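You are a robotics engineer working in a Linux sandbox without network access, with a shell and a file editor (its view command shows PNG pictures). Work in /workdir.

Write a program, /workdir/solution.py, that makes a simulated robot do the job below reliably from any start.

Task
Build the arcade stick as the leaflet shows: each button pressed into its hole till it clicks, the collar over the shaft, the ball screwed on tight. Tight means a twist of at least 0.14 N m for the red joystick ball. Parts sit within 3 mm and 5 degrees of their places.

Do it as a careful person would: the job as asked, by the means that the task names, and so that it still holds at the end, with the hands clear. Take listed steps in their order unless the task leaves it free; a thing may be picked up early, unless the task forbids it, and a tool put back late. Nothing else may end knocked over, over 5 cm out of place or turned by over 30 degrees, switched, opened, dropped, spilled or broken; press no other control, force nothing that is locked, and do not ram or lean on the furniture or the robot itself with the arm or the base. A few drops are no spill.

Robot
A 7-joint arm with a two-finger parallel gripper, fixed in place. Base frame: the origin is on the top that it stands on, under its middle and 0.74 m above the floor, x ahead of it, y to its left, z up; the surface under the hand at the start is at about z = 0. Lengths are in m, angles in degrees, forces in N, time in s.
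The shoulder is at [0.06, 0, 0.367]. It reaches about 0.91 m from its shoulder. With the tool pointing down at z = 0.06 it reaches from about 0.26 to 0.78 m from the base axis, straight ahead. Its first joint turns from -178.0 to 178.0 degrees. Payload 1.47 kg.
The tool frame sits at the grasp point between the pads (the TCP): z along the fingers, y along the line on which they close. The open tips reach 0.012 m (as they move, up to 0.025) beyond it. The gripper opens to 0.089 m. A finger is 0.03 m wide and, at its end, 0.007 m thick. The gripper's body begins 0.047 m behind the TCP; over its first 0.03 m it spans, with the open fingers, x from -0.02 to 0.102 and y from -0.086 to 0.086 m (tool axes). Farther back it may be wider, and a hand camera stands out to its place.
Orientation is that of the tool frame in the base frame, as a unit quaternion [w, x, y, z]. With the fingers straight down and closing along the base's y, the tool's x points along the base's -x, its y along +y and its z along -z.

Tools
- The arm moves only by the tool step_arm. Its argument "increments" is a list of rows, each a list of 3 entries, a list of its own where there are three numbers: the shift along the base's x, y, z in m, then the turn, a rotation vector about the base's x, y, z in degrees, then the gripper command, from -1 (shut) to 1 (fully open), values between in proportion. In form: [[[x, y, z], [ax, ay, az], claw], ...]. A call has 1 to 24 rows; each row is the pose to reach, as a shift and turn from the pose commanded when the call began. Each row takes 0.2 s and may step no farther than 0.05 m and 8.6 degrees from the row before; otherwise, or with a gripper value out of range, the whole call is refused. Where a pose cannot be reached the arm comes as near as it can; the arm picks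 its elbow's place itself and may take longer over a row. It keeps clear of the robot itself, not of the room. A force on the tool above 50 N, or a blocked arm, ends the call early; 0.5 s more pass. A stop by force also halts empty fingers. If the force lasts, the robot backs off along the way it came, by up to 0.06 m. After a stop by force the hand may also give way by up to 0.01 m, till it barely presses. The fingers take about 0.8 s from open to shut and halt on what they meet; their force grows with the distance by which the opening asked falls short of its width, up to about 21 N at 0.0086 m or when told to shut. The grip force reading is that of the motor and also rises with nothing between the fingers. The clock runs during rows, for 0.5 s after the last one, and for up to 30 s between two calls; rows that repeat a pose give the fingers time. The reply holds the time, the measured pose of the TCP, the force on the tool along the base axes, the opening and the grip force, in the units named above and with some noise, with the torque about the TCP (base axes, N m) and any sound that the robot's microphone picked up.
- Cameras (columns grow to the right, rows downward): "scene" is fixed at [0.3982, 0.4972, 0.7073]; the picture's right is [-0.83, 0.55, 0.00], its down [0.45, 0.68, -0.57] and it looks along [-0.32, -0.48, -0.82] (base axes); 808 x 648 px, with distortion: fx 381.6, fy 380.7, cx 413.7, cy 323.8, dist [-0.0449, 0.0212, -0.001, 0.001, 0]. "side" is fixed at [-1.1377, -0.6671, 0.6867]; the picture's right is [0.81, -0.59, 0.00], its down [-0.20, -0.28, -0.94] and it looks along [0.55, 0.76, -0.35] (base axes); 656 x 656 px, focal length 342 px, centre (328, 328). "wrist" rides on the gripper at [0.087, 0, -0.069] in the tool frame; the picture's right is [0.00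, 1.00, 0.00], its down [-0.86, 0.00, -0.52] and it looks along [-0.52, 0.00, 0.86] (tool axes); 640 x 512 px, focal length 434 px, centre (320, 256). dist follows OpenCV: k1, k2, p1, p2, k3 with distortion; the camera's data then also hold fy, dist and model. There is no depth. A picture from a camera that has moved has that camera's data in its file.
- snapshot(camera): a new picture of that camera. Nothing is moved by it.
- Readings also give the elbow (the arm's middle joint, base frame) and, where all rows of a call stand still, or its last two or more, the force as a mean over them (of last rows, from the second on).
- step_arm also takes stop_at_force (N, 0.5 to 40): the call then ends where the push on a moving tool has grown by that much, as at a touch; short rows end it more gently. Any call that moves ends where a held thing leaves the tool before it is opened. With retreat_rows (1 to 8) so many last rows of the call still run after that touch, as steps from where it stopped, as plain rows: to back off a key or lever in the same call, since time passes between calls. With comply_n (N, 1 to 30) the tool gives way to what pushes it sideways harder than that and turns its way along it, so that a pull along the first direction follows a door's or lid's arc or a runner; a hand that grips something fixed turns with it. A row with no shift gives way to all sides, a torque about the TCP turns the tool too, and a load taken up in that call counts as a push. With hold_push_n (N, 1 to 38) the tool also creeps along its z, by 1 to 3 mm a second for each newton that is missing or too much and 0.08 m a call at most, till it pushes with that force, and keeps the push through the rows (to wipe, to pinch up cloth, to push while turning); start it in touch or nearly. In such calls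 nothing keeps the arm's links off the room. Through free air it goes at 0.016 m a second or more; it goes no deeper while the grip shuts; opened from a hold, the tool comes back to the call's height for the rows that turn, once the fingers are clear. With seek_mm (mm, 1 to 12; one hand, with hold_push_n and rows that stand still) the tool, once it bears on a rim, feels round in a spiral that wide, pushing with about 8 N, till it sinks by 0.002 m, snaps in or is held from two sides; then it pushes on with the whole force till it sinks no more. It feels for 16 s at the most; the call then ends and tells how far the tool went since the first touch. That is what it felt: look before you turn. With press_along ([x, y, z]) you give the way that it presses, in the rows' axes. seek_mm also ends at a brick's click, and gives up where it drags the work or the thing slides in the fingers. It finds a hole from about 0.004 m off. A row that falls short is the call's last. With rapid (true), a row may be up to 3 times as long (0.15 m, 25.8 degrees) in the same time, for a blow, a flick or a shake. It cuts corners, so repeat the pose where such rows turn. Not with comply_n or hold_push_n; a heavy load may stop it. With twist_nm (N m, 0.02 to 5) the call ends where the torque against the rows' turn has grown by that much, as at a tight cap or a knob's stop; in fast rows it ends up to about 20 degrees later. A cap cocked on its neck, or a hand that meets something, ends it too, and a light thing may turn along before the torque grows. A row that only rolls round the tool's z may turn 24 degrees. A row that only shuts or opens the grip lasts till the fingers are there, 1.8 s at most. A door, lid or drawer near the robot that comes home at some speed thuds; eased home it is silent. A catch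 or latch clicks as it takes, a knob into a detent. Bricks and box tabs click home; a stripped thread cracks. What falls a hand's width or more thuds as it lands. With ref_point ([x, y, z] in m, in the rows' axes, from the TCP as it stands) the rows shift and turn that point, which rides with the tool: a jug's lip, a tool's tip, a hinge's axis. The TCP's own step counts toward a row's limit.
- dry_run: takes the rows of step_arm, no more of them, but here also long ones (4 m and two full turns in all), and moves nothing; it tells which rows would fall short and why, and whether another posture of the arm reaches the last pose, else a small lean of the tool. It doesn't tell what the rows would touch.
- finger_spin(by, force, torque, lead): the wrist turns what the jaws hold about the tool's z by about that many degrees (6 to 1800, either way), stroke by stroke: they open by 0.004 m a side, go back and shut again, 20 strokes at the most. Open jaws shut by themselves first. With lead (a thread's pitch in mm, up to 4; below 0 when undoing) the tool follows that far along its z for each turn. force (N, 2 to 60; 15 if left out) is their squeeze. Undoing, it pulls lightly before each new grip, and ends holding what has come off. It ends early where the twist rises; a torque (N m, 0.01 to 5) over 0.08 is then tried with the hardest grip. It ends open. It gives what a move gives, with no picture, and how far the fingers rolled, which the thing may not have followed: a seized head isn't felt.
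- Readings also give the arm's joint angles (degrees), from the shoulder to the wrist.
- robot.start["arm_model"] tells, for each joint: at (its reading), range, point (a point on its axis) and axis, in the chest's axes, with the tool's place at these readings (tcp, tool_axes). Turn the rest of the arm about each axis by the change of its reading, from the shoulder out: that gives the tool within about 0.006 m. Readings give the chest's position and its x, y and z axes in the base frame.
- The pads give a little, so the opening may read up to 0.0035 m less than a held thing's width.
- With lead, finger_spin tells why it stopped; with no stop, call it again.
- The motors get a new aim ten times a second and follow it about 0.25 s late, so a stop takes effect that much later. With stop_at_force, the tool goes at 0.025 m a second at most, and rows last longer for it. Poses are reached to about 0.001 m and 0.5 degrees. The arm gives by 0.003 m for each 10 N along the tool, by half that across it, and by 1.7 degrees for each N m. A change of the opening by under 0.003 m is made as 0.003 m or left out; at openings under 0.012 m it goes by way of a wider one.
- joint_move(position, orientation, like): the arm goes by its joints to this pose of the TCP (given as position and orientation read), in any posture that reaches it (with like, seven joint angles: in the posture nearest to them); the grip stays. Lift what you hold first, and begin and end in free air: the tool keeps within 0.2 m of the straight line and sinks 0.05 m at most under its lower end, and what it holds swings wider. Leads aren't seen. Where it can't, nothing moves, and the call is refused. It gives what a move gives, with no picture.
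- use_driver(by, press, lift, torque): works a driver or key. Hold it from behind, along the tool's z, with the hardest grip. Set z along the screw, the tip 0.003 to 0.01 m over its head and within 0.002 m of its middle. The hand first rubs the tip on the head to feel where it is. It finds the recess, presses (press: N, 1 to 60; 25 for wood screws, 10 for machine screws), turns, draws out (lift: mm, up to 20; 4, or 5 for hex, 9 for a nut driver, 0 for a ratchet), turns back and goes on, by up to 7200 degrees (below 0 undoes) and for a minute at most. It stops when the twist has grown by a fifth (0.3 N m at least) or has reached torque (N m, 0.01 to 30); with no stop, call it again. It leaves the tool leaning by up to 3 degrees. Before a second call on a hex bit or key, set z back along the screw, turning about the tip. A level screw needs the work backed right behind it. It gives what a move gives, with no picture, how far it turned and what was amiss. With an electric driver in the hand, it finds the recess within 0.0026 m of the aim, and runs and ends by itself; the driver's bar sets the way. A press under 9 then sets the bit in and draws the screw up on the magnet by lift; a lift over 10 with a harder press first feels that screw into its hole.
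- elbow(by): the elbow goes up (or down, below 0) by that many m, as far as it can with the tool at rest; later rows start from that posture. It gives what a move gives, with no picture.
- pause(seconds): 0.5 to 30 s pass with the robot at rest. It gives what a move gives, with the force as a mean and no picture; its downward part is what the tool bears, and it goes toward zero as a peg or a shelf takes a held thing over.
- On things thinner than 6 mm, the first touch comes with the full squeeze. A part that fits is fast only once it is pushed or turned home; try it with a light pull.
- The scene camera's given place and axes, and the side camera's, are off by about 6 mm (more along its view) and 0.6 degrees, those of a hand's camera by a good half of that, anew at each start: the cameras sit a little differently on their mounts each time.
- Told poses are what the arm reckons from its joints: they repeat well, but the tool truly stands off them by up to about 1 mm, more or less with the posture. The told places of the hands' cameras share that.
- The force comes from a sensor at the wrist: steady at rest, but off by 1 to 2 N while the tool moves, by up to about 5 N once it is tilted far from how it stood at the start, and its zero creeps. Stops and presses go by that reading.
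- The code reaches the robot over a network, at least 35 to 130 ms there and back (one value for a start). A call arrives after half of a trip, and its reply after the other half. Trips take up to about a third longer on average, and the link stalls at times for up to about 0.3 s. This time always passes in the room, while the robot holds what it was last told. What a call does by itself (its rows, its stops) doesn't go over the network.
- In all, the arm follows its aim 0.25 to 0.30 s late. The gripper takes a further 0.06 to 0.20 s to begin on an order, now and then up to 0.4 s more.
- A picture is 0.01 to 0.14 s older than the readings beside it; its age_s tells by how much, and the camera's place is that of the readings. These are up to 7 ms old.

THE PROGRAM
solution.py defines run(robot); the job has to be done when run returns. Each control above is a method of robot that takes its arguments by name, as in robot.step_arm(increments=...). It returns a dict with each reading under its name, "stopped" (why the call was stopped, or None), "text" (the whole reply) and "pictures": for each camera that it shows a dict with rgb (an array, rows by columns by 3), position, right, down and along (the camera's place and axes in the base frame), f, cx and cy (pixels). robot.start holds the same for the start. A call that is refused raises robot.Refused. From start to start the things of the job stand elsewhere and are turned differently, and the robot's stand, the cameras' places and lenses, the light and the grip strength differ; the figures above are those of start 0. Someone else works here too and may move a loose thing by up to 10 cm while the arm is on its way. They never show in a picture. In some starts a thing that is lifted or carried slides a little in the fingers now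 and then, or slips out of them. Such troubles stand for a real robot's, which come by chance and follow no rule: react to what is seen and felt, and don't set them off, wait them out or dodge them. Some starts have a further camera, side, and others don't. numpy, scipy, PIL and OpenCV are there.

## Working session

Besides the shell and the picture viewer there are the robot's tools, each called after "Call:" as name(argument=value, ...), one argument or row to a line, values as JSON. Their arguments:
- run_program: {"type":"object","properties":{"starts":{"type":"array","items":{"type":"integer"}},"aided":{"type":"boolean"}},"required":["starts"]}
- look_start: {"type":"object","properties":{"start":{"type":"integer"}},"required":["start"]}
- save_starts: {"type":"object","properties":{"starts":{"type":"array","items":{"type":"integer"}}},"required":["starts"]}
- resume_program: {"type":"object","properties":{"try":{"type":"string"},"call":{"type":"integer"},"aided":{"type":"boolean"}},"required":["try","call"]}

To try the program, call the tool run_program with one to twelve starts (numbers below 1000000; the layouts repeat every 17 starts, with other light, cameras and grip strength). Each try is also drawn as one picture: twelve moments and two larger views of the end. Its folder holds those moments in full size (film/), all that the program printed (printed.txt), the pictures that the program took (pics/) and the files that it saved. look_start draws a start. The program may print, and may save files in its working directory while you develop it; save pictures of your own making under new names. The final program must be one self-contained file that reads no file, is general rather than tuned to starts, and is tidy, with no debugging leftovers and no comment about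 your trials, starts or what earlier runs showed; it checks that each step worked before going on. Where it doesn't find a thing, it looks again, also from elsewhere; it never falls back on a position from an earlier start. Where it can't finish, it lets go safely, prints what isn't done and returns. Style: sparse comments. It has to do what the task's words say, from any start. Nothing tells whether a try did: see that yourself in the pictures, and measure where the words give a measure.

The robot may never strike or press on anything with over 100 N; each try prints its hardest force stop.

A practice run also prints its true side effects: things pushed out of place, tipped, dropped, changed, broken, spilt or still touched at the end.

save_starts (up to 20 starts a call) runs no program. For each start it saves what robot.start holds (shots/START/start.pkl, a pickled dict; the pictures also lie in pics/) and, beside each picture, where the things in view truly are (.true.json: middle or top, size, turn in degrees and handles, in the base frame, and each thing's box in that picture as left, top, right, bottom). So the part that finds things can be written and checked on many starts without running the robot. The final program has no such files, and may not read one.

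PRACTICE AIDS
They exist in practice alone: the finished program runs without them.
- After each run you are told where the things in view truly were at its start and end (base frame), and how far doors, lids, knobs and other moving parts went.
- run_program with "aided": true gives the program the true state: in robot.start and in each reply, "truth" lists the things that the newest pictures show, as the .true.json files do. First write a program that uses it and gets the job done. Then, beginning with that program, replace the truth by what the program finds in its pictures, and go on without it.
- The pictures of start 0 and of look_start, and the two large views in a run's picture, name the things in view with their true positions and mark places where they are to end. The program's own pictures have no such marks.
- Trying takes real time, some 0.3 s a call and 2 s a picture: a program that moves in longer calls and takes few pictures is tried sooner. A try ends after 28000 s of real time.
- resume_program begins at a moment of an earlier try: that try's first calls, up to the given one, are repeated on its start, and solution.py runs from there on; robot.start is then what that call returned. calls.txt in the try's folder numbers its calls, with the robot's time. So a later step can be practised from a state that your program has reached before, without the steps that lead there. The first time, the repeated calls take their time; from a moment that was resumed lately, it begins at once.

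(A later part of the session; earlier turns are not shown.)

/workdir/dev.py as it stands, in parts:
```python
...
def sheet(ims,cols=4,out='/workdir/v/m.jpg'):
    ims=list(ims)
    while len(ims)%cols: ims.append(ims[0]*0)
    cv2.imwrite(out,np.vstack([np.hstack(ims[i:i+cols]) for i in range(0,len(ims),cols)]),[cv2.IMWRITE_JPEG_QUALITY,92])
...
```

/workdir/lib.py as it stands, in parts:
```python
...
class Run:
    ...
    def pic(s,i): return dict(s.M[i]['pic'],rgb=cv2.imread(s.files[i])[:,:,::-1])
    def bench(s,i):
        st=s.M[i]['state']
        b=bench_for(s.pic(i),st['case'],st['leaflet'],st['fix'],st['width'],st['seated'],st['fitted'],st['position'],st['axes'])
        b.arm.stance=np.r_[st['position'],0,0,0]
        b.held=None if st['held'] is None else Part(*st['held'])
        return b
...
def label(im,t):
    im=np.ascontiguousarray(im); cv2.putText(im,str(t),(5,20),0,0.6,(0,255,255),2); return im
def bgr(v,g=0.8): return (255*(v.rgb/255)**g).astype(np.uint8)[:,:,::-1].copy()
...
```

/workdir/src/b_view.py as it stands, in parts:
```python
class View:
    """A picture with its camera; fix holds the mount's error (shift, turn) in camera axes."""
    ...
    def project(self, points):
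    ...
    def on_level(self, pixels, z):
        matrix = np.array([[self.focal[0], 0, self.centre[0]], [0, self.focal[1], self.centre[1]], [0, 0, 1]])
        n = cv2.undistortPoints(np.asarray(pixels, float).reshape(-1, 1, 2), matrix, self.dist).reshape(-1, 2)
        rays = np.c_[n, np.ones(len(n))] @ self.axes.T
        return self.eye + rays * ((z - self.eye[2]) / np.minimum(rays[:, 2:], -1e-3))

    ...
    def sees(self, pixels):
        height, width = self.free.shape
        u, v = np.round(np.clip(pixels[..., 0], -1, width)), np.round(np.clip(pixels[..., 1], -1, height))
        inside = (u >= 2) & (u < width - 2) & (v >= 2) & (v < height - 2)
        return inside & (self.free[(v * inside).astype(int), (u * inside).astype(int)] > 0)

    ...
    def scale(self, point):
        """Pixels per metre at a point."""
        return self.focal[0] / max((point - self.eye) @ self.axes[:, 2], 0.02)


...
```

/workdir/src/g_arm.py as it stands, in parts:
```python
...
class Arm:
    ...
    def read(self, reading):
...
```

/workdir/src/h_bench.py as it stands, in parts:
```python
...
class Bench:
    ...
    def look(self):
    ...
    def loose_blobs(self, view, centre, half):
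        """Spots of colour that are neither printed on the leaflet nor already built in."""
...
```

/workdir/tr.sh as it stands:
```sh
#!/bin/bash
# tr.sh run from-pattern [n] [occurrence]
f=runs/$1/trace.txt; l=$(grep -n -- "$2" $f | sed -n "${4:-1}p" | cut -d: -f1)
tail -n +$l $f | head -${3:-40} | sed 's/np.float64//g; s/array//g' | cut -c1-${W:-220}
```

Call:
run_program(
  starts=[12,3,7,10],
  aided=true,
)

```text
start 12: the program ran to its end; ended at 1945 s after 777 calls; force stops 0; side effects: none; picture: runs/015_start12/film.png
truly, at the start (base frame, m): arcade stick case middle [0.364, -0.107, 0.041], turned -139.0 degrees; white dust collar middle [0.541, 0.009, 0.013], turned -135.0 degrees; red joystick ball middle [0.592, 0.06, 0.022], turned -135.0 degrees; large red snap-in button middle [0.514, 0.137, 0.02], turned -135.0 degrees; large blue snap-in button middle [0.502, 0.048, 0.02], turned -135.0 degrees; large green snap-in button middle [0.171, -0.226, 0.02], turned -140.0 degrees; large red snap-in button middle [0.463, 0.086, 0.02], turned -135.0 degrees; large blue snap-in button middle [0.553, 0.099, 0.02], turned -135.0 degrees; large green snap-in button middle [0.116, -0.272, 0.02], turned -140.0 degrees; small yellow snap-in button middle [0.206, -0.268, 0.02], turned -140.0 degrees; small white snap-in button middle [0.176, -0.338, 0.02], turned 123.0 degrees; yellow t-shirt middle [0.683, 0.26, 0.032], its own corners (two of the hem, then the upper outer ends) [[0.736, 0.319, 0.001], [0.691, 0.262, 0.001], [0.579, 0.295, 0.001], [0.776, 0.244, 0.001]], the middle of its top edge [0.608, 0.216, 0.005], 20% lying open; stick parts tray middle [0.528, 0.073, 0.007], turned -135.0 degrees
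truly, at the end (base frame, m): arcade stick case middle [0.364, -0.107, 0.041], turned -139.0 degrees; white dust collar middle [0.541, 0.009, 0.013], turned -135.0 degrees; red joystick ball middle [0.592, 0.06, 0.022], turned -135.0 degrees; large red snap-in button middle [0.514, 0.137, 0.02], turned -135.0 degrees; large blue snap-in button middle [0.502, 0.048, 0.02], turned -135.0 degrees; large green snap-in button middle [0.171, -0.226, 0.02], turned -140.0 degrees; large red snap-in button middle [0.463, 0.086, 0.02], turned -135.0 degrees; large blue snap-in button middle [0.553, 0.099, 0.02], turned -135.0 degrees; large green snap-in button middle [0.116, -0.272, 0.02], turned -140.0 degrees; small yellow snap-in button middle [0.206, -0.268, 0.02], turned -140.0 degrees; small white snap-in button middle [0.292, -0.419, 0.013], turned -20.0 degrees; button tray middle [0.179, -0.291, 0.006], turned -140.0 degrees; folded yellow t-shirt middle [0.113, -0.502, -0.124], turned -134.0 degrees; folded yellow t-shirt middle [0.123, -0.506, -0.145], turned -136.0 degrees
white button: PRACTICE DROP
white button: the white part is nowhere to be seen
white button: the white part is nowhere to be seen
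white button: the white part is nowhere to be seen
white button: the white part is nowhere to be seen
white button: the white part is nowhere to be seen
not done: white button, yellow button, red button, red button, blue button, blue button, green button, green button, collar, ball
real 3259 s, cpu 1121 s

start 3: the program ran to its end; ended at 2838 s after 1170 calls; force stops 0; side effects: none; picture: runs/015_start3/film.png
truly, at the start (base frame, m): arcade stick case middle [0.295, 0.209, 0.041], turned -85.0 degrees; white dust collar middle [0.375, 0.449, 0.013], turned -90.0 degrees; red joystick ball middle [0.375, 0.521, 0.022], turned -90.0 degrees; large red snap-in button middle [0.265, 0.521, 0.02], turned -90.0 degrees; large blue snap-in button middle [0.32, 0.449, 0.02], turned -90.0 degrees; large green snap-in button middle [0.271, -0.008, 0.02], turned -92.0 degrees; large red snap-in button middle [0.265, 0.449, 0.02], turned -90.0 degrees; large blue snap-in button middle [0.32, 0.521, 0.02], turned -90.0 degrees; large green snap-in button middle [0.268, -0.08, 0.02], turned -92.0 degrees; small yellow snap-in button middle [0.374, -0.1, 0.02], turned -156.0 degrees; small white snap-in button middle [0.362, -0.031, 0.02], turned 87.0 degrees; stick parts tray middle [0.32, 0.485, 0.007], turned -90.0 degrees; yellow t-shirt middle [0.299, 0.717, 0.032], its own corners (two of the hem, then the upper outer ends) [[0.294, 0.796, 0.001], [0.303, 0.724, 0.001], [0.201, 0.668, 0.001], [0.376, 0.772, 0.001]], the middle of its top edge [0.277, 0.633, 0.005], 20% lying open
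truly, at the end (base frame, m): arcade stick case middle [0.295, 0.209, 0.041], turned -85.0 degrees; white dust collar middle [0.34, 0.217, 0.057], turned 60.0 degrees; red joystick ball middle [0.375, 0.521, 0.022], turned -90.0 degrees; large red snap-in button middle [0.304, 0.154, 0.042], turned -42.0 degrees; large blue snap-in button middle [0.261, 0.106, 0.042], turned -135.0 degrees; large green snap-in button middle [0.26, 0.15, 0.042], turned -49.0 degrees; large red snap-in button middle [0.246, 0.193, 0.042], turned 106.0 degrees; large blue snap-in button middle [0.29, 0.197, 0.042], turned -103.0 degrees; large green snap-in button middle [0.305, 0.11, 0.042], turned -50.0 degrees; small yellow snap-in button middle [0.355, 0.158, 0.042], turned -119.0 degrees; small white snap-in button middle [0.359, 0.114, 0.042], turned 106.0 degrees; arcade stick leaflet middle [0.553, 0.208, 0.133], turned -91.0 degrees; button tray middle [0.324, -0.046, 0.006], turned -92.0 degrees; stick parts tray middle [0.32, 0.485, 0.007], turned -90.0 degrees
red button: PRACTICE DROP
red button: the hand didn't get there (stopped in row 4: the held thing left the tool; the commanded pose is now the measured one)
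red button: the hand didn't get there (stopped in row 10: the held thing left the tool; the commanded pose is now the measured one)
collar: PRACTICE DROP
collar: the collar part won't stand
collar: the collar part won't stand
collar: the collar part won't stand
collar: the collar part won't stand
collar: the collar part won't stand
not done: collar, ball
real 4336 s, cpu 1279 s

start 7: the program ran to its end; ended at 903 s after 553 calls; force stops 0; side effects: none; picture: runs/015_start7/film.png
truly, at the start (base frame, m): arcade stick case middle [0.302, 0.041, 0.041], turned -95.0 degrees; white dust collar middle [0.327, 0.301, 0.013], turned -87.0 degrees; red joystick ball middle [0.324, 0.373, 0.022], turned -87.0 degrees; large red snap-in button middle [0.214, 0.368, 0.02], turned -87.0 degrees; large blue snap-in button middle [0.272, 0.298, 0.02], turned -87.0 degrees; large green snap-in button middle [0.223, -0.183, 0.02], turned -94.0 degrees; large red snap-in button middle [0.217, 0.296, 0.02], turned -87.0 degrees; large blue snap-in button middle [0.269, 0.37, 0.02], turned -87.0 degrees; large green snap-in button middle [0.218, -0.255, 0.02], turned -94.0 degrees; small yellow snap-in button middle [0.278, -0.187, 0.02], turned -94.0 degrees; small white snap-in button middle [0.287, -0.235, 0.02], turned 71.0 degrees; arcade stick leaflet middle [0.517, 0.128, 0.133], turned -91.0 degrees; stick parts tray middle [0.27, 0.334, 0.007], turned -87.0 degrees
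truly, at the end (base frame, m): arcade stick case middle [0.302, 0.041, 0.041], turned -95.0 degrees; white dust collar middle [0.327, 0.301, 0.013], turned -87.0 degrees; red joystick ball middle [0.324, 0.373, 0.022], turned -87.0 degrees; large red snap-in button middle [0.251, 0.033, 0.042], turned 178.0 degrees; large blue snap-in button middle [0.111, 0.129, 0.016], turned 20.0 degrees; large green snap-in button middle [0.223, -0.183, 0.02], turned -94.0 degrees; large red snap-in button middle [0.301, -0.016, 0.042], turned -153.0 degrees; large blue snap-in button middle [0.251, -0.055, 0.042], turned -165.0 degrees; large green snap-in button middle [0.218, -0.255, 0.02], turned -94.0 degrees; small yellow snap-in button middle [0.353, -0.02, 0.042], turned -62.0 degrees; small white snap-in button middle [0.349, -0.064, 0.042], turned 96.0 degrees; button tray middle [0.275, -0.223, 0.006], turned -94.0 degrees; mug middle [0.54, -0.48, 0.048], turned -50.0 degrees
red button: PRACTICE DROP
blue button: PRACTICE DROP
blue button: the blue part is nowhere to be seen
blue button: the blue part is nowhere to be seen
blue button: the blue part is nowhere to be seen
blue button: the blue part is nowhere to be seen
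blue button: the blue part is nowhere to be seen
blue button: the blue part is nowhere to be seen
not done: blue button, green button, green button, collar, ball
real 1498 s, cpu 233 s

start 10: the program ran to its end; ended at 1587 s after 666 calls; force stops 0; side effects: none; picture: runs/015_start10/film.png
truly, at the start (base frame, m): arcade stick case middle [0.338, -0.148, 0.041], turned -137.0 degrees; white dust collar middle [0.547, 0.02, 0.013], turned -141.0 degrees; red joystick ball middle [0.602, 0.066, 0.022], turned -141.0 degrees; large red snap-in button middle [0.532, 0.151, 0.02], turned -141.0 degrees; large blue snap-in button middle [0.512, 0.063, 0.02], turned -141.0 degrees; large green snap-in button middle [0.146, -0.229, 0.02], turned -135.0 degrees; large red snap-in button middle [0.477, 0.105, 0.02], turned -141.0 degrees; large blue snap-in button middle [0.567, 0.108, 0.02], turned -141.0 degrees; large green snap-in button middle [0.095, -0.28, 0.02], turned -135.0 degrees; small yellow snap-in button middle [0.19, -0.297, 0.02], turned -96.0 degrees; small white snap-in button middle [0.17, -0.365, 0.02], turned -58.0 degrees; stick parts tray middle [0.539, 0.085, 0.007], turned -141.0 degrees; yellow t-shirt middle [0.683, 0.26, 0.032], its own corners (two of the hem, then the upper outer ends) [[0.736, 0.319, 0.001], [0.691, 0.262, 0.001], [0.579, 0.295, 0.001], [0.776, 0.244, 0.001]], the middle of its top edge [0.608, 0.217, 0.005], 20% lying open
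truly, at the end (base frame, m): arcade stick case middle [0.338, -0.148, 0.041], turned -137.0 degrees; white dust collar middle [0.547, 0.02, 0.013], turned -141.0 degrees; red joystick ball middle [0.602, 0.066, 0.022], turned -141.0 degrees; large red snap-in button middle [0.532, 0.151, 0.02], turned -141.0 degrees; large blue snap-in button middle [0.512, 0.063, 0.02], turned -141.0 degrees; large green snap-in button middle [0.146, -0.229, 0.02], turned -135.0 degrees; large red snap-in button middle [0.477, 0.105, 0.02], turned -141.0 degrees; large blue snap-in button middle [0.567, 0.108, 0.02], turned -141.0 degrees; large green snap-in button middle [0.095, -0.28, 0.02], turned -135.0 degrees; small yellow snap-in button middle [0.364, -0.184, 0.062], turned 49.0 degrees; small white snap-in button middle [0.304, -0.257, 0.042], turned -34.0 degrees; arcade stick leaflet middle [0.534, -0.269, 0.133], turned -136.0 degrees; button tray middle [0.159, -0.293, 0.006], turned -135.0 degrees; stick parts tray middle [0.539, 0.085, 0.007], turned -141.0 degrees
yellow button: PRACTICE DROP
yellow button: the yellow part won't stand
yellow button: the yellow part won't stand
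yellow button: the yellow part won't stand
yellow button: the fallen yellow part didn't come up
yellow button: the yellow part won't stand
not done: yellow button, red button, red button, blue button, blue button, green button, green button, collar, ball
real 2453 s, cpu 638 s
```

```bash
cd /workdir; for s in 10 3; do echo == $s; grep -E "examined|laid|!!|take_fallen|set_down" runs/015_start$s/trace.txt | sed 's/np.float64//g; s/array//g' | cut -c1-230 | head -34; done
```

```text
== 10
!! hover PRACTICE DROP
      examined yellow [ 181.6 -328.    19. ] guess tilt 0 share 0.74 -> ('yellow', ([ 183.4, -326.6,   18.9]), 'tilt 84', 0.9) [('small yellow', [0.182, -0.329, 0.018], 83), ('small yellow', [0.182, -0.329, 0.018], 83)]
>> take_fallen Part(kind='yellow', foot=([ 0.2, -0.3,  0. ]), axis=([0.7, 0.7, 0.1]), share=0.9024390243902439)
>> set_down
      laid tilt 83
      examined yellow [ 359.6 -174.    63.3] guess tilt 83 share 1.00 -> ('yellow', ([ 370.2, -179.4,   62.8]), 'tilt 84', 0.93) [('small yellow', [0.371, -0.181, 0.062], 83), ('small yellow', [0.371, -0.181, 0.062], 83)]
>> take_fallen Part(kind='yellow', foot=([ 0.4, -0.2,  0.1]), axis=([-0.4,  0.9,  0.1]), share=0.9310344827586207)
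>> set_down
      laid tilt 84
      examined yellow [ 366.  -179.7   61.8] guess tilt 84 share 1.00 -> ('yellow', ([ 370.4, -184. ,   62.8]), 'tilt 79', 0.87) [('small yellow', [0.369, -0.186, 0.062], 84), ('small yellow', [0.369, -0.186, 0.062], 84)]
>> take_fallen Part(kind='yellow', foot=([ 0.4, -0.2,  0.1]), axis=([0.4, 0.9, 0.2]), share=0.8682926829268293)
>> set_down
      laid tilt 79
      examined yellow [ 360.3 -175.1   62.8] guess tilt 79 share 1.00 -> ('yellow', ([ 363.5, -185.6,   63. ]), 'tilt 83', 0.93) [('small yellow', [0.364, -0.188, 0.062], 83), ('small yellow', [0.364, -0.188, 0.062], 83)]
>> take_fallen Part(kind='yellow', foot=([ 0.4, -0.2,  0.1]), axis=([-0.4,  0.9,  0.1]), share=0.9317073170731708)
>> set_down
      laid tilt 83
      examined yellow [ 366.9 -180.2   62.4] guess tilt 83 share 1.00 -> ('yellow', ([ 373. , -183.7,   62.9]), 'tilt 84', 0.88) [('small yellow', [0.372, -0.186, 0.062], 83), ('small yellow', [0.372, -0.186, 0.062], 83)]
>> take_fallen Part(kind='yellow', foot=([ 0.4, -0.2,  0.1]), axis=([0.4, 0.9, 0.1]), share=0.8829268292682927)
>> set_down
      laid tilt 84
      examined yellow [ 360.3 -174.8   63. ] guess tilt 84 share 1.00 -> ('yellow', ([ 371. , -180.2,   63.1]), 'tilt 81', 0.9) [('small yellow', [0.371, -0.182, 0.062], 83), ('small yellow', [0.371, -0.182, 0.062], 83)]
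>> take_fallen Part(kind='yellow', foot=([ 0.4, -0.2,  0.1]), axis=([-0.3,  0.9,  0.2]), share=0.8975609756097561)
>> set_down
      laid tilt 81
!! pick the yellow part won't stand
      examined yellow [ 368.4 -184.9   63. ] guess tilt 0 share 0.71 -> ('yellow', ([ 370.7, -182.7,   62.2]), 'tilt 85', 0.96) [('small yellow', [0.37, -0.185, 0.062], 84), ('small yellow', [0.37, -0.185, 0.062], 84)]
>> take_fallen Part(kind='yellow', foot=([ 0.4, -0.2,  0.1]), axis=([0.4, 0.9, 0.1]), share=0.9560975609756097)
>> set_down
      laid tilt 85
      examined yellow [ 360.7 -174.6   62.1] guess tilt 85 share 1.00 -> ('yellow', ([ 372.2, -179.6,   63.1]), 'tilt 83', 0.9) [('small yellow', [0.372, -0.182, 0.062], 83), ('small yellow', [0.372, -0.182, 0.062], 83)]
>> take_fallen Part(kind='yellow', foot=([ 0.4, -0.2,  0.1]), axis=([-0.3,  1. ,  0.1]), share=0.8975609756097561)
>> set_down
      laid tilt 83
== 3
!! hover PRACTICE DROP
      examined red [227.3 395.6  19. ] guess tilt 0 share 0.99 -> ('red', ([227.3, 391.7,  16.7]), 'tilt 83', 0.78) [('large red sn', [0.228, 0.394, 0.016], 83), ('large red sn', [0.228, 0.394, 0.016], 83)]
>> take_fallen Part(kind='red', foot=([0.2, 0.4, 0. ]), axis=([ 0.1, -1. ,  0.1]), share=0.775609756097561)
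>> set_down
      laid tilt 83
      examined red [333.5 222.7  65.5] guess tilt 83 share 1.00 -> ('red', ([334.6, 224.1,  66.6]), 'tilt 83', 0.9) [('large red sn', [0.334, 0.226, 0.065], 83), ('large red sn', [0.334, 0.226, 0.065], 83)]
>> take_fallen Part(kind='red', foot=([0.3, 0.2, 0.1]), axis=([ 0.5, -0.9,  0.1]), share=0.8975609756097561)
>> set_down
      laid tilt 83
      examined red [352.3 227.3  67.1] guess tilt 83 share 1.00 -> ('red', ([342.3, 215.8,  66.1]), 'tilt 84', 0.93) [('large red sn', [0.341, 0.215, 0.065], 84), ('large red sn', [0.341, 0.215, 0.065], 84)]
>> take_fallen Part(kind='red', foot=([0.3, 0.2, 0.1]), axis=([0.8, 0.6, 0.1]), share=0.926829268292683)
>> set_down
      laid tilt 84
      examined red [338.7 209.9  66.2] guess tilt 84 share 1.00 -> ('red', ([345.4, 214.6,  66.4]), 'tilt 84', 0.89) [('large red sn', [0.347, 0.213, 0.065], 83), ('large red sn', [0.347, 0.213, 0.065], 83)]
>> take_fallen Part(kind='red', foot=([0.4, 0.2, 0.1]), axis=([-0.8,  0.6,  0.1]), share=0.8878048780487805)
>> set_down
      laid tilt 84
      examined red [328.  217.5  66.5] guess tilt 84 share 1.00 -> ('red', ([337.7, 221.6,  66.2]), 'tilt 83', 0.93) [('large red sn', [0.338, 0.223, 0.065], 83), ('large red sn', [0.338, 0.223, 0.065], 83)]
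>> take_fallen Part(kind='red', foot=([0.3, 0.2, 0.1]), axis=([ 0.1, -1. ,  0.1]), share=0.9317073170731708)
>> set_down
      laid tilt 83
      examined red [351.2 229.9  66.3] guess tilt 83 share 1.00 -> ('red', ([339.2, 222.3,  66. ]), 'tilt 84', 0.94) [('large red sn', [0.338, 0.221, 0.065], 84), ('large red sn', [0.338, 0.221, 0.065], 84)]
>> take_fallen Part(kind='red', foot=([0.3, 0.2, 0.1]), axis=([0.8, 0.6, 0.1]), share=0.9365853658536586)
>> set_down
!! approach the hand didn't get there (stopped in row 4: the held thing left the tool; the commanded pose is now the measured one)
!! set_down the hand didn't get there (stopped in row 4: the held thing left the tool; the commanded pose is now the measured one)
!! pick the hand didn't get there (stopped in row 4: the held thing left the tool; the commanded pose is now the measured one)
      examined red [302.6 202.4  68. ] guess tilt 0 share 1.00 -> ('red', ([302.9, 202.8,  66.7]), 'tilt 0', 0.96) [('large red sn', [0.303, 0.203, 0.064], 0), ('large red sn', [0.303, 0.203, 0.064], 0)]
      examined red [368.4 505.7  19. ] guess tilt 0 share 0.66 -> ('ball', ([374. , 520.8,  21.7]), 'tilt 0', 0.77) [('red joystick', [0.375, 0.521, 0.022], 0), ('red joystick', [0.375, 0.521, 0.022], 0)]
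      examined red [264.3 520.5  22.6] guess tilt 0 share 1.00 -> ('red', ([264.2, 520.6,  22.9]), 'tilt 0', 0.94) [('large red sn', [0.265, 0.521, 0.02], 0), ('large red sn', [0.265, 0.521, 0.02], 0)]
!! approach the hand didn't get there (stopped in row 10: the held thing left the tool; the commanded pose is now the measured one)
!! hover the hand didn't get there (stopped in row 10: the held thing left the tool; the commanded pose is now the measured one)
      examined red [274.3 424.5  19. ] guess tilt 0 share 0.97 -> ('red', ([276.8, 421.1,  25.7]), 'tilt 16', 0.98) [('large red sn', [0.277, 0.421, 0.023], 16), ('large red sn', [0.277, 0.421, 0.023], 16)]
>> take_fallen Part(kind='red', foot=([0.3, 0.4, 0. ]), axis=([-0. ,  0.3,  1. ]), share=0.984375)
```

```bash
cd /workdir && for s in 12 7; do echo == $s; grep -E "examined|laid|!!|take_fallen|set_down" runs/015_start$s/trace.txt | sed 's/np.float64//g; s/array//g' | cut -c1-200 | head -22; done
```

```text
== 12
!! hover PRACTICE DROP
      examined collar [540.7   7.7  10.8] guess tilt 0 share 1.00 -> ('collar', ([540.7,   7.8,  10.6]), 'tilt 2', 0.94) [('white dust c', [0.541, 0.009, 0.013], 0), ('white dust c', [0.541, 0.009, 0.
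      examined white [613.4 220.   19. ] guess tilt 0 share 0.10 -> None []
      examined white [134.7 285.7  19. ] guess tilt 0 share 0.14 -> None []
      examined white [ 60.7 464.5  19. ] guess tilt 0 share 0.18 -> None []
      examined white [ 61.8 403.7  19. ] guess tilt 0 share 0.23 -> None []
      examined white [112.7 568.5  19. ] guess tilt 0 share 0.20 -> None []
      examined white [132.  499.2  19. ] guess tilt 0 share 0.26 -> None []
      examined white [110.3 410.1  19. ] guess tilt 0 share 0.21 -> None []
!! find the white part is nowhere to be seen
!! pick the white part is nowhere to be seen
      examined white [ 377.  -205.9   63. ] guess tilt 0 share 0.28 -> None []
      examined white [ 445.6 -123.3   63. ] guess tilt 0 share 0.11 -> None []
      examined white [458.  -14.5  63. ] guess tilt 0 share 0.24 -> None []
      examined white [416.3 -55.2  63. ] guess tilt 0 share 0.15 -> None []
      examined white [448.4  -2.3  63. ] guess tilt 0 share 0.15 -> None []
      examined white [875.4  71.4  19. ] guess tilt 0 share 0.41 -> None []
      examined white [841.3  49.1  19. ] guess tilt 0 share 0.29 -> None []
      examined white [ 60.4 555.1  19. ] guess tilt 0 share 0.19 -> None []
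!! find the white part is nowhere to be seen
!! pick the white part is nowhere to be seen
      examined white [ 376.9 -205.    63. ] guess tilt 0 share 0.27 -> None []
== 7
!! hover PRACTICE DROP
      examined ball [269.9 126.1  65.8] guess tilt 0 share 0.77 -> ('red', ([268.5, 124.4,  66.3]), 'tilt 1', 0.92) [('large red sn', [0.269, 0.125, 0.064], 0), ('large red sn', [0.269, 0.125, 0.064],
      examined red [216.3 295.   24.3] guess tilt 0 share 1.00 -> ('red', ([216.8, 294.7,  22.7]), 'tilt 1', 0.95) [('large red sn', [0.217, 0.296, 0.02], 0), ('large red sn', [0.217, 0.296, 0.02], 0)
!! hover PRACTICE DROP
      examined blue [268.5 369.8  21.8] guess tilt 0 share 0.84 -> ('blue', ([268.5, 369.4,  22.3]), 'tilt 1', 0.94) [('large blue s', [0.269, 0.37, 0.02], 0), ('large blue s', [0.269, 0.37, 0.02], 0)
      examined blue [123.9 129.3  19. ] guess tilt 0 share 0.75 -> None [('large blue s', [0.111, 0.129, 0.016], 83), ('large blue s', [0.111, 0.129, 0.016], 83)]
!! find the blue part is nowhere to be seen
!! pick the blue part is nowhere to be seen
      examined blue [123.1 125.5  19. ] guess tilt 0 share 0.57 -> None [('large blue s', [0.111, 0.129, 0.016], 83), ('large blue s', [0.111, 0.129, 0.016], 83)]
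!! find the blue part is nowhere to be seen
!! pick the blue part is nowhere to be seen
      examined blue [124.  130.9  19. ] guess tilt 0 share 0.76 -> None [('large blue s', [0.111, 0.129, 0.016], 83), ('large blue s', [0.111, 0.129, 0.016], 83)]
!! find the blue part is nowhere to be seen
!! pick the blue part is nowhere to be seen
      examined blue [123.6 130.8  19. ] guess tilt 0 share 0.77 -> None [('large blue s', [0.111, 0.129, 0.016], 83), ('large blue s', [0.111, 0.129, 0.016], 83)]
!! find the blue part is nowhere to be seen
!! pick the blue part is nowhere to be seen
      examined blue [123.  130.8  19. ] guess tilt 0 share 0.81 -> None [('large blue s', [0.111, 0.129, 0.016], 83), ('large blue s', [0.111, 0.129, 0.016], 83)]
!! find the blue part is nowhere to be seen
!! pick the blue part is nowhere to be seen
      examined blue [123.7 130.   19. ] guess tilt 0 share 0.78 -> None [('large blue s', [0.111, 0.129, 0.016], 83), ('large blue s', [0.111, 0.129, 0.016], 83)]
!! find the blue part is nowhere to be seen
```

```bash
cd /workdir && W=200 ./tr.sh 015_start10 ">> take_fallen" 32 2
```

```text
>> take_fallen Part(kind='yellow', foot=([ 0.4, -0.2,  0.1]), axis=([-0.4,  0.9,  0.1]), share=0.9310344827586207)
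>> approach 0.14
98 step_ 7  t=172.2 [ 366.1 -174.3  139.9] F [ 0.3 -0.3 -0.5] Tz -0.01 w=48.1 J [-18, 0, -10, 153, 0, 26, 50]  
      stance [ 367.5 -173.5   80.6] [-50.   0.   0.] r=0.353 best cost 11.04 room 0.067
99 step_ 2  t=173.2 [ 367.4 -173.2  115.6] F [0.  0.1 0. ] Tz -0.01 w=48.1 J [-18, 5, -10, 153, 2, 21, 48]  
100 step_ 19 {'stop_at_force': 4} t=177.7 [ 367.9 -173.2   81.1] F [-0.1 -0.3 -0.1] Tz -0.01 w=48.1 J [-19, 13, -8, 152, 6, 14, 45]  
101 step_ 1  t=178.9 [ 367.8 -173.5   80.7] F [ 0.  -0.1  0. ] Tz -0.01 w=27.6 J [-20, 13, -7, 152, 7, 14, 44]  
102 step_ 5  t=180.6 [ 367.4 -173.3  100.3] F [ 0.1  0.1 -0.2] Tz -0.01 w=27.6 J [-19, 8, -9, 153, 5, 18, 46]  
>> set_down
>> approach 0.14
104 step_ 10  t=184.6 [ 373.4 -177.2  140.4] F [-0.2  0.1 -0.4] Tz 0.0 w=27.6 J [-17, 1, -12, 151, 0, 26, 89]  
      stance [ 373.2 -176.6   86. ] [-90.   0.   0.] r=0.360 best cost 4.99 room 0.089
105 step_ 6 {'stop_at_force': 5} t=187.3 [ 373.7 -176.4   93.6] F [-0.1 -0.3 -0.2] Tz -0.01 w=27.6 J [-17, 11, -10, 151, 6, 18, 85]  
106 step_ 24 {'stop_at_force': 3} t=190.9 [ 373.  -176.2   80.1] F [-0.3  0.2  0. ] Tz 0.0 w=27.6 J [-18, 14, -9, 150, 7, 15, 84] stopped in row 15: the force on the tool changed by as much as was ask
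107 step_ 1  t=192.2 [ 373.  -176.2   80.1] F [-0.1 -0.1 -0.1] Tz 0.0 w=36.9 J [-18, 14, -9, 150, 7, 15, 84]  
108 step_ 5  t=193.8 [ 373.3 -176.2  120.5] F [-0.1 -0.3 -0.3] Tz -0.01 w=36.9 J [-16, 5, -12, 151, 2, 23, 88]  
      laid tilt 84
>> find yellow
>> examine Part(kind='yellow', foot=([ 0.4, -0.2,  0.1]), axis=([0.3, 1. , 0.1]), share=1.0)
>> approach 0.15180517252686318
110 step_ 2  t=195.6 [ 365.7 -180.1  151.1] F [-0.3 -0.2 -0.2] Tz 0.0 w=88.9 J [-16, -1, -13, 152, 0, 28, 89]  
      stance [ 366.  -179.7  151.8] [-90.   0.   0.] r=0.355 best cost 0.05 room 0.092
111 snap wrist #25
>> approach 0.15180517252686318
113 step_ 10  t=198.6 [ 365.7 -179.7  151.9] F [-0.2  0.   0. ] Tz 0.0 w=88.9 J [-15, -1, -14, 152, 0, 28, 30]  
      stance [ 366.  -179.7  151.8] [-30.   0.   0.] r=0.355 best cost 0.05 room 0.093
114 snap wrist #26
>> approach 0.15180517252686318
116 step_ 17  t=203.0 [ 365.3 -180.2  151.6] F [-0.1  0.  -0.1] Tz -0.01 w=88.9 J [-13, -1, -17, 152, 0, 28, -89]  
      stance [ 366.  -179.7  151.8] [90.  0.  0.] r=0.355 best cost 0.05 room 0.092
117 snap wrist #27
>> scan
```

View /workdir/runs/015_start12/film.png

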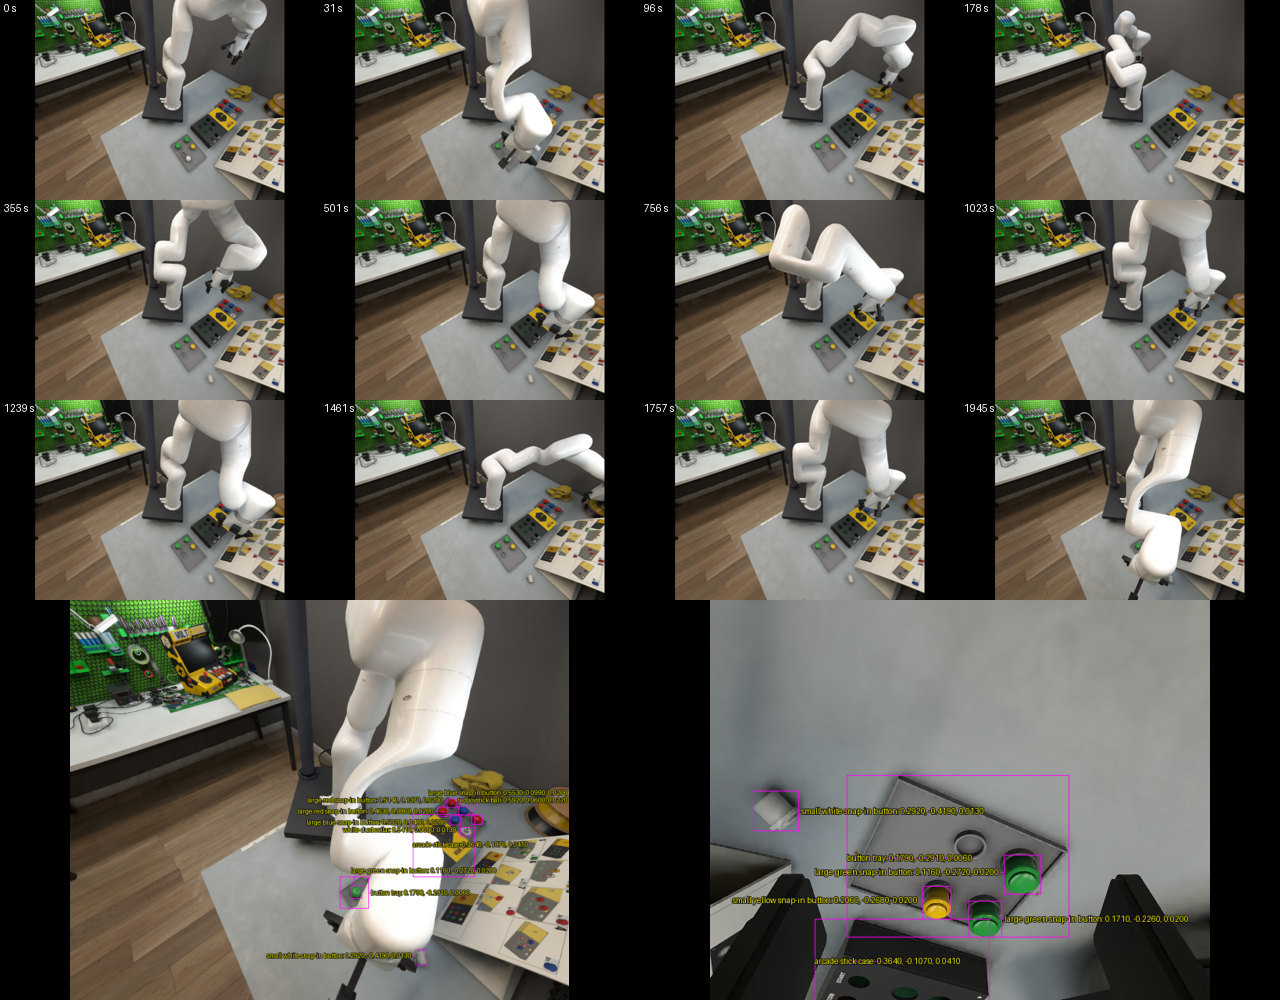

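```bash
cd /workdir && cat > t_w.py <<'EOF'
exec(open('lib.py').read())
R=Run('015_start12'); c=np.array([0.292,-0.419,0.013]); ims=[]
for i,m in enumerate(R.M[:110]):
    if m['state'] is None or m['state']['leaflet'] is None: continue
    b=R.bench(i); v=b.look() if m['cam']=='wrist' else View(R.pic(i))
    if not v.sees(v.project(c)) or i<8: continue
    B=b.loose_blobs(v,b.case if m['cam']=='scene' else b.arm.position,0.6 if m['cam']=='scene' else 0.3)
    W=sorted([(round(float(k),2),np.linalg.norm(v.on_level(p,0.015)[0]-c)) for col,p,k in B if col=='white'],reverse=True)
    print(i,m['cam'],'scale %.0f'%v.scale(c),'hit',[(j,k) for j,(k,d) in enumerate(W) if d<0.025],[k for k,d in W][:12])
    px=v.project(c); s=v.scale(c)*0.06
    ims.append(label(cv2.warpAffine(bgr(v,1),np.array([[120/s,0,120-px[0]*120/s],[0,120/s,120-px[1]*120/s]]),(240,240)),i))
sheet(ims[:12],6)
EOF
python3 t_w.py
```

```text
10 wrist scale 1670 hit [(0, 0.21)] [0.21, 0.15, 0.09]
11 wrist scale 1134 hit [] []
12 wrist scale 1135 hit [] []
13 wrist scale 1678 hit [(0, 0.14)] [0.14]
39 scene scale 614 hit [(12, 0.12)] [0.23, 0.23, 0.22, 0.22, 0.2, 0.2, 0.14, 0.13, 0.12, 0.12, 0.12, 0.12]
41 wrist scale 1756 hit [(0, 0.1)] [0.1]
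48 scene scale 614 hit [(11, 0.13)] [0.26, 0.22, 0.22, 0.22, 0.21, 0.19, 0.17, 0.15, 0.14, 0.13, 0.13, 0.13]
51 wrist scale 1719 hit [(3, 0.15)] [0.3, 0.29, 0.15, 0.15, 0.11]
62 wrist scale 1499 hit [(0, 0.24)] [0.24, 0.16]
68 wrist scale 1301 hit [(1, 0.16)] [0.23, 0.16]
90 scene scale 614 hit [(10, 0.12)] [0.23, 0.22, 0.22, 0.21, 0.19, 0.19, 0.15, 0.15, 0.12, 0.12, 0.12, 0.11]
92 wrist scale 1726 hit [(2, 0.15)] [0.3, 0.3, 0.15, 0.14, 0.12]
98 scene scale 614 hit [(9, 0.13)] [0.25, 0.22, 0.22, 0.21, 0.21, 0.2, 0.18, 0.13, 0.13, 0.13, 0.12, 0.12]
101 wrist scale 1721 hit [(2, 0.15)] [0.29, 0.28, 0.15, 0.14, 0.11]
```

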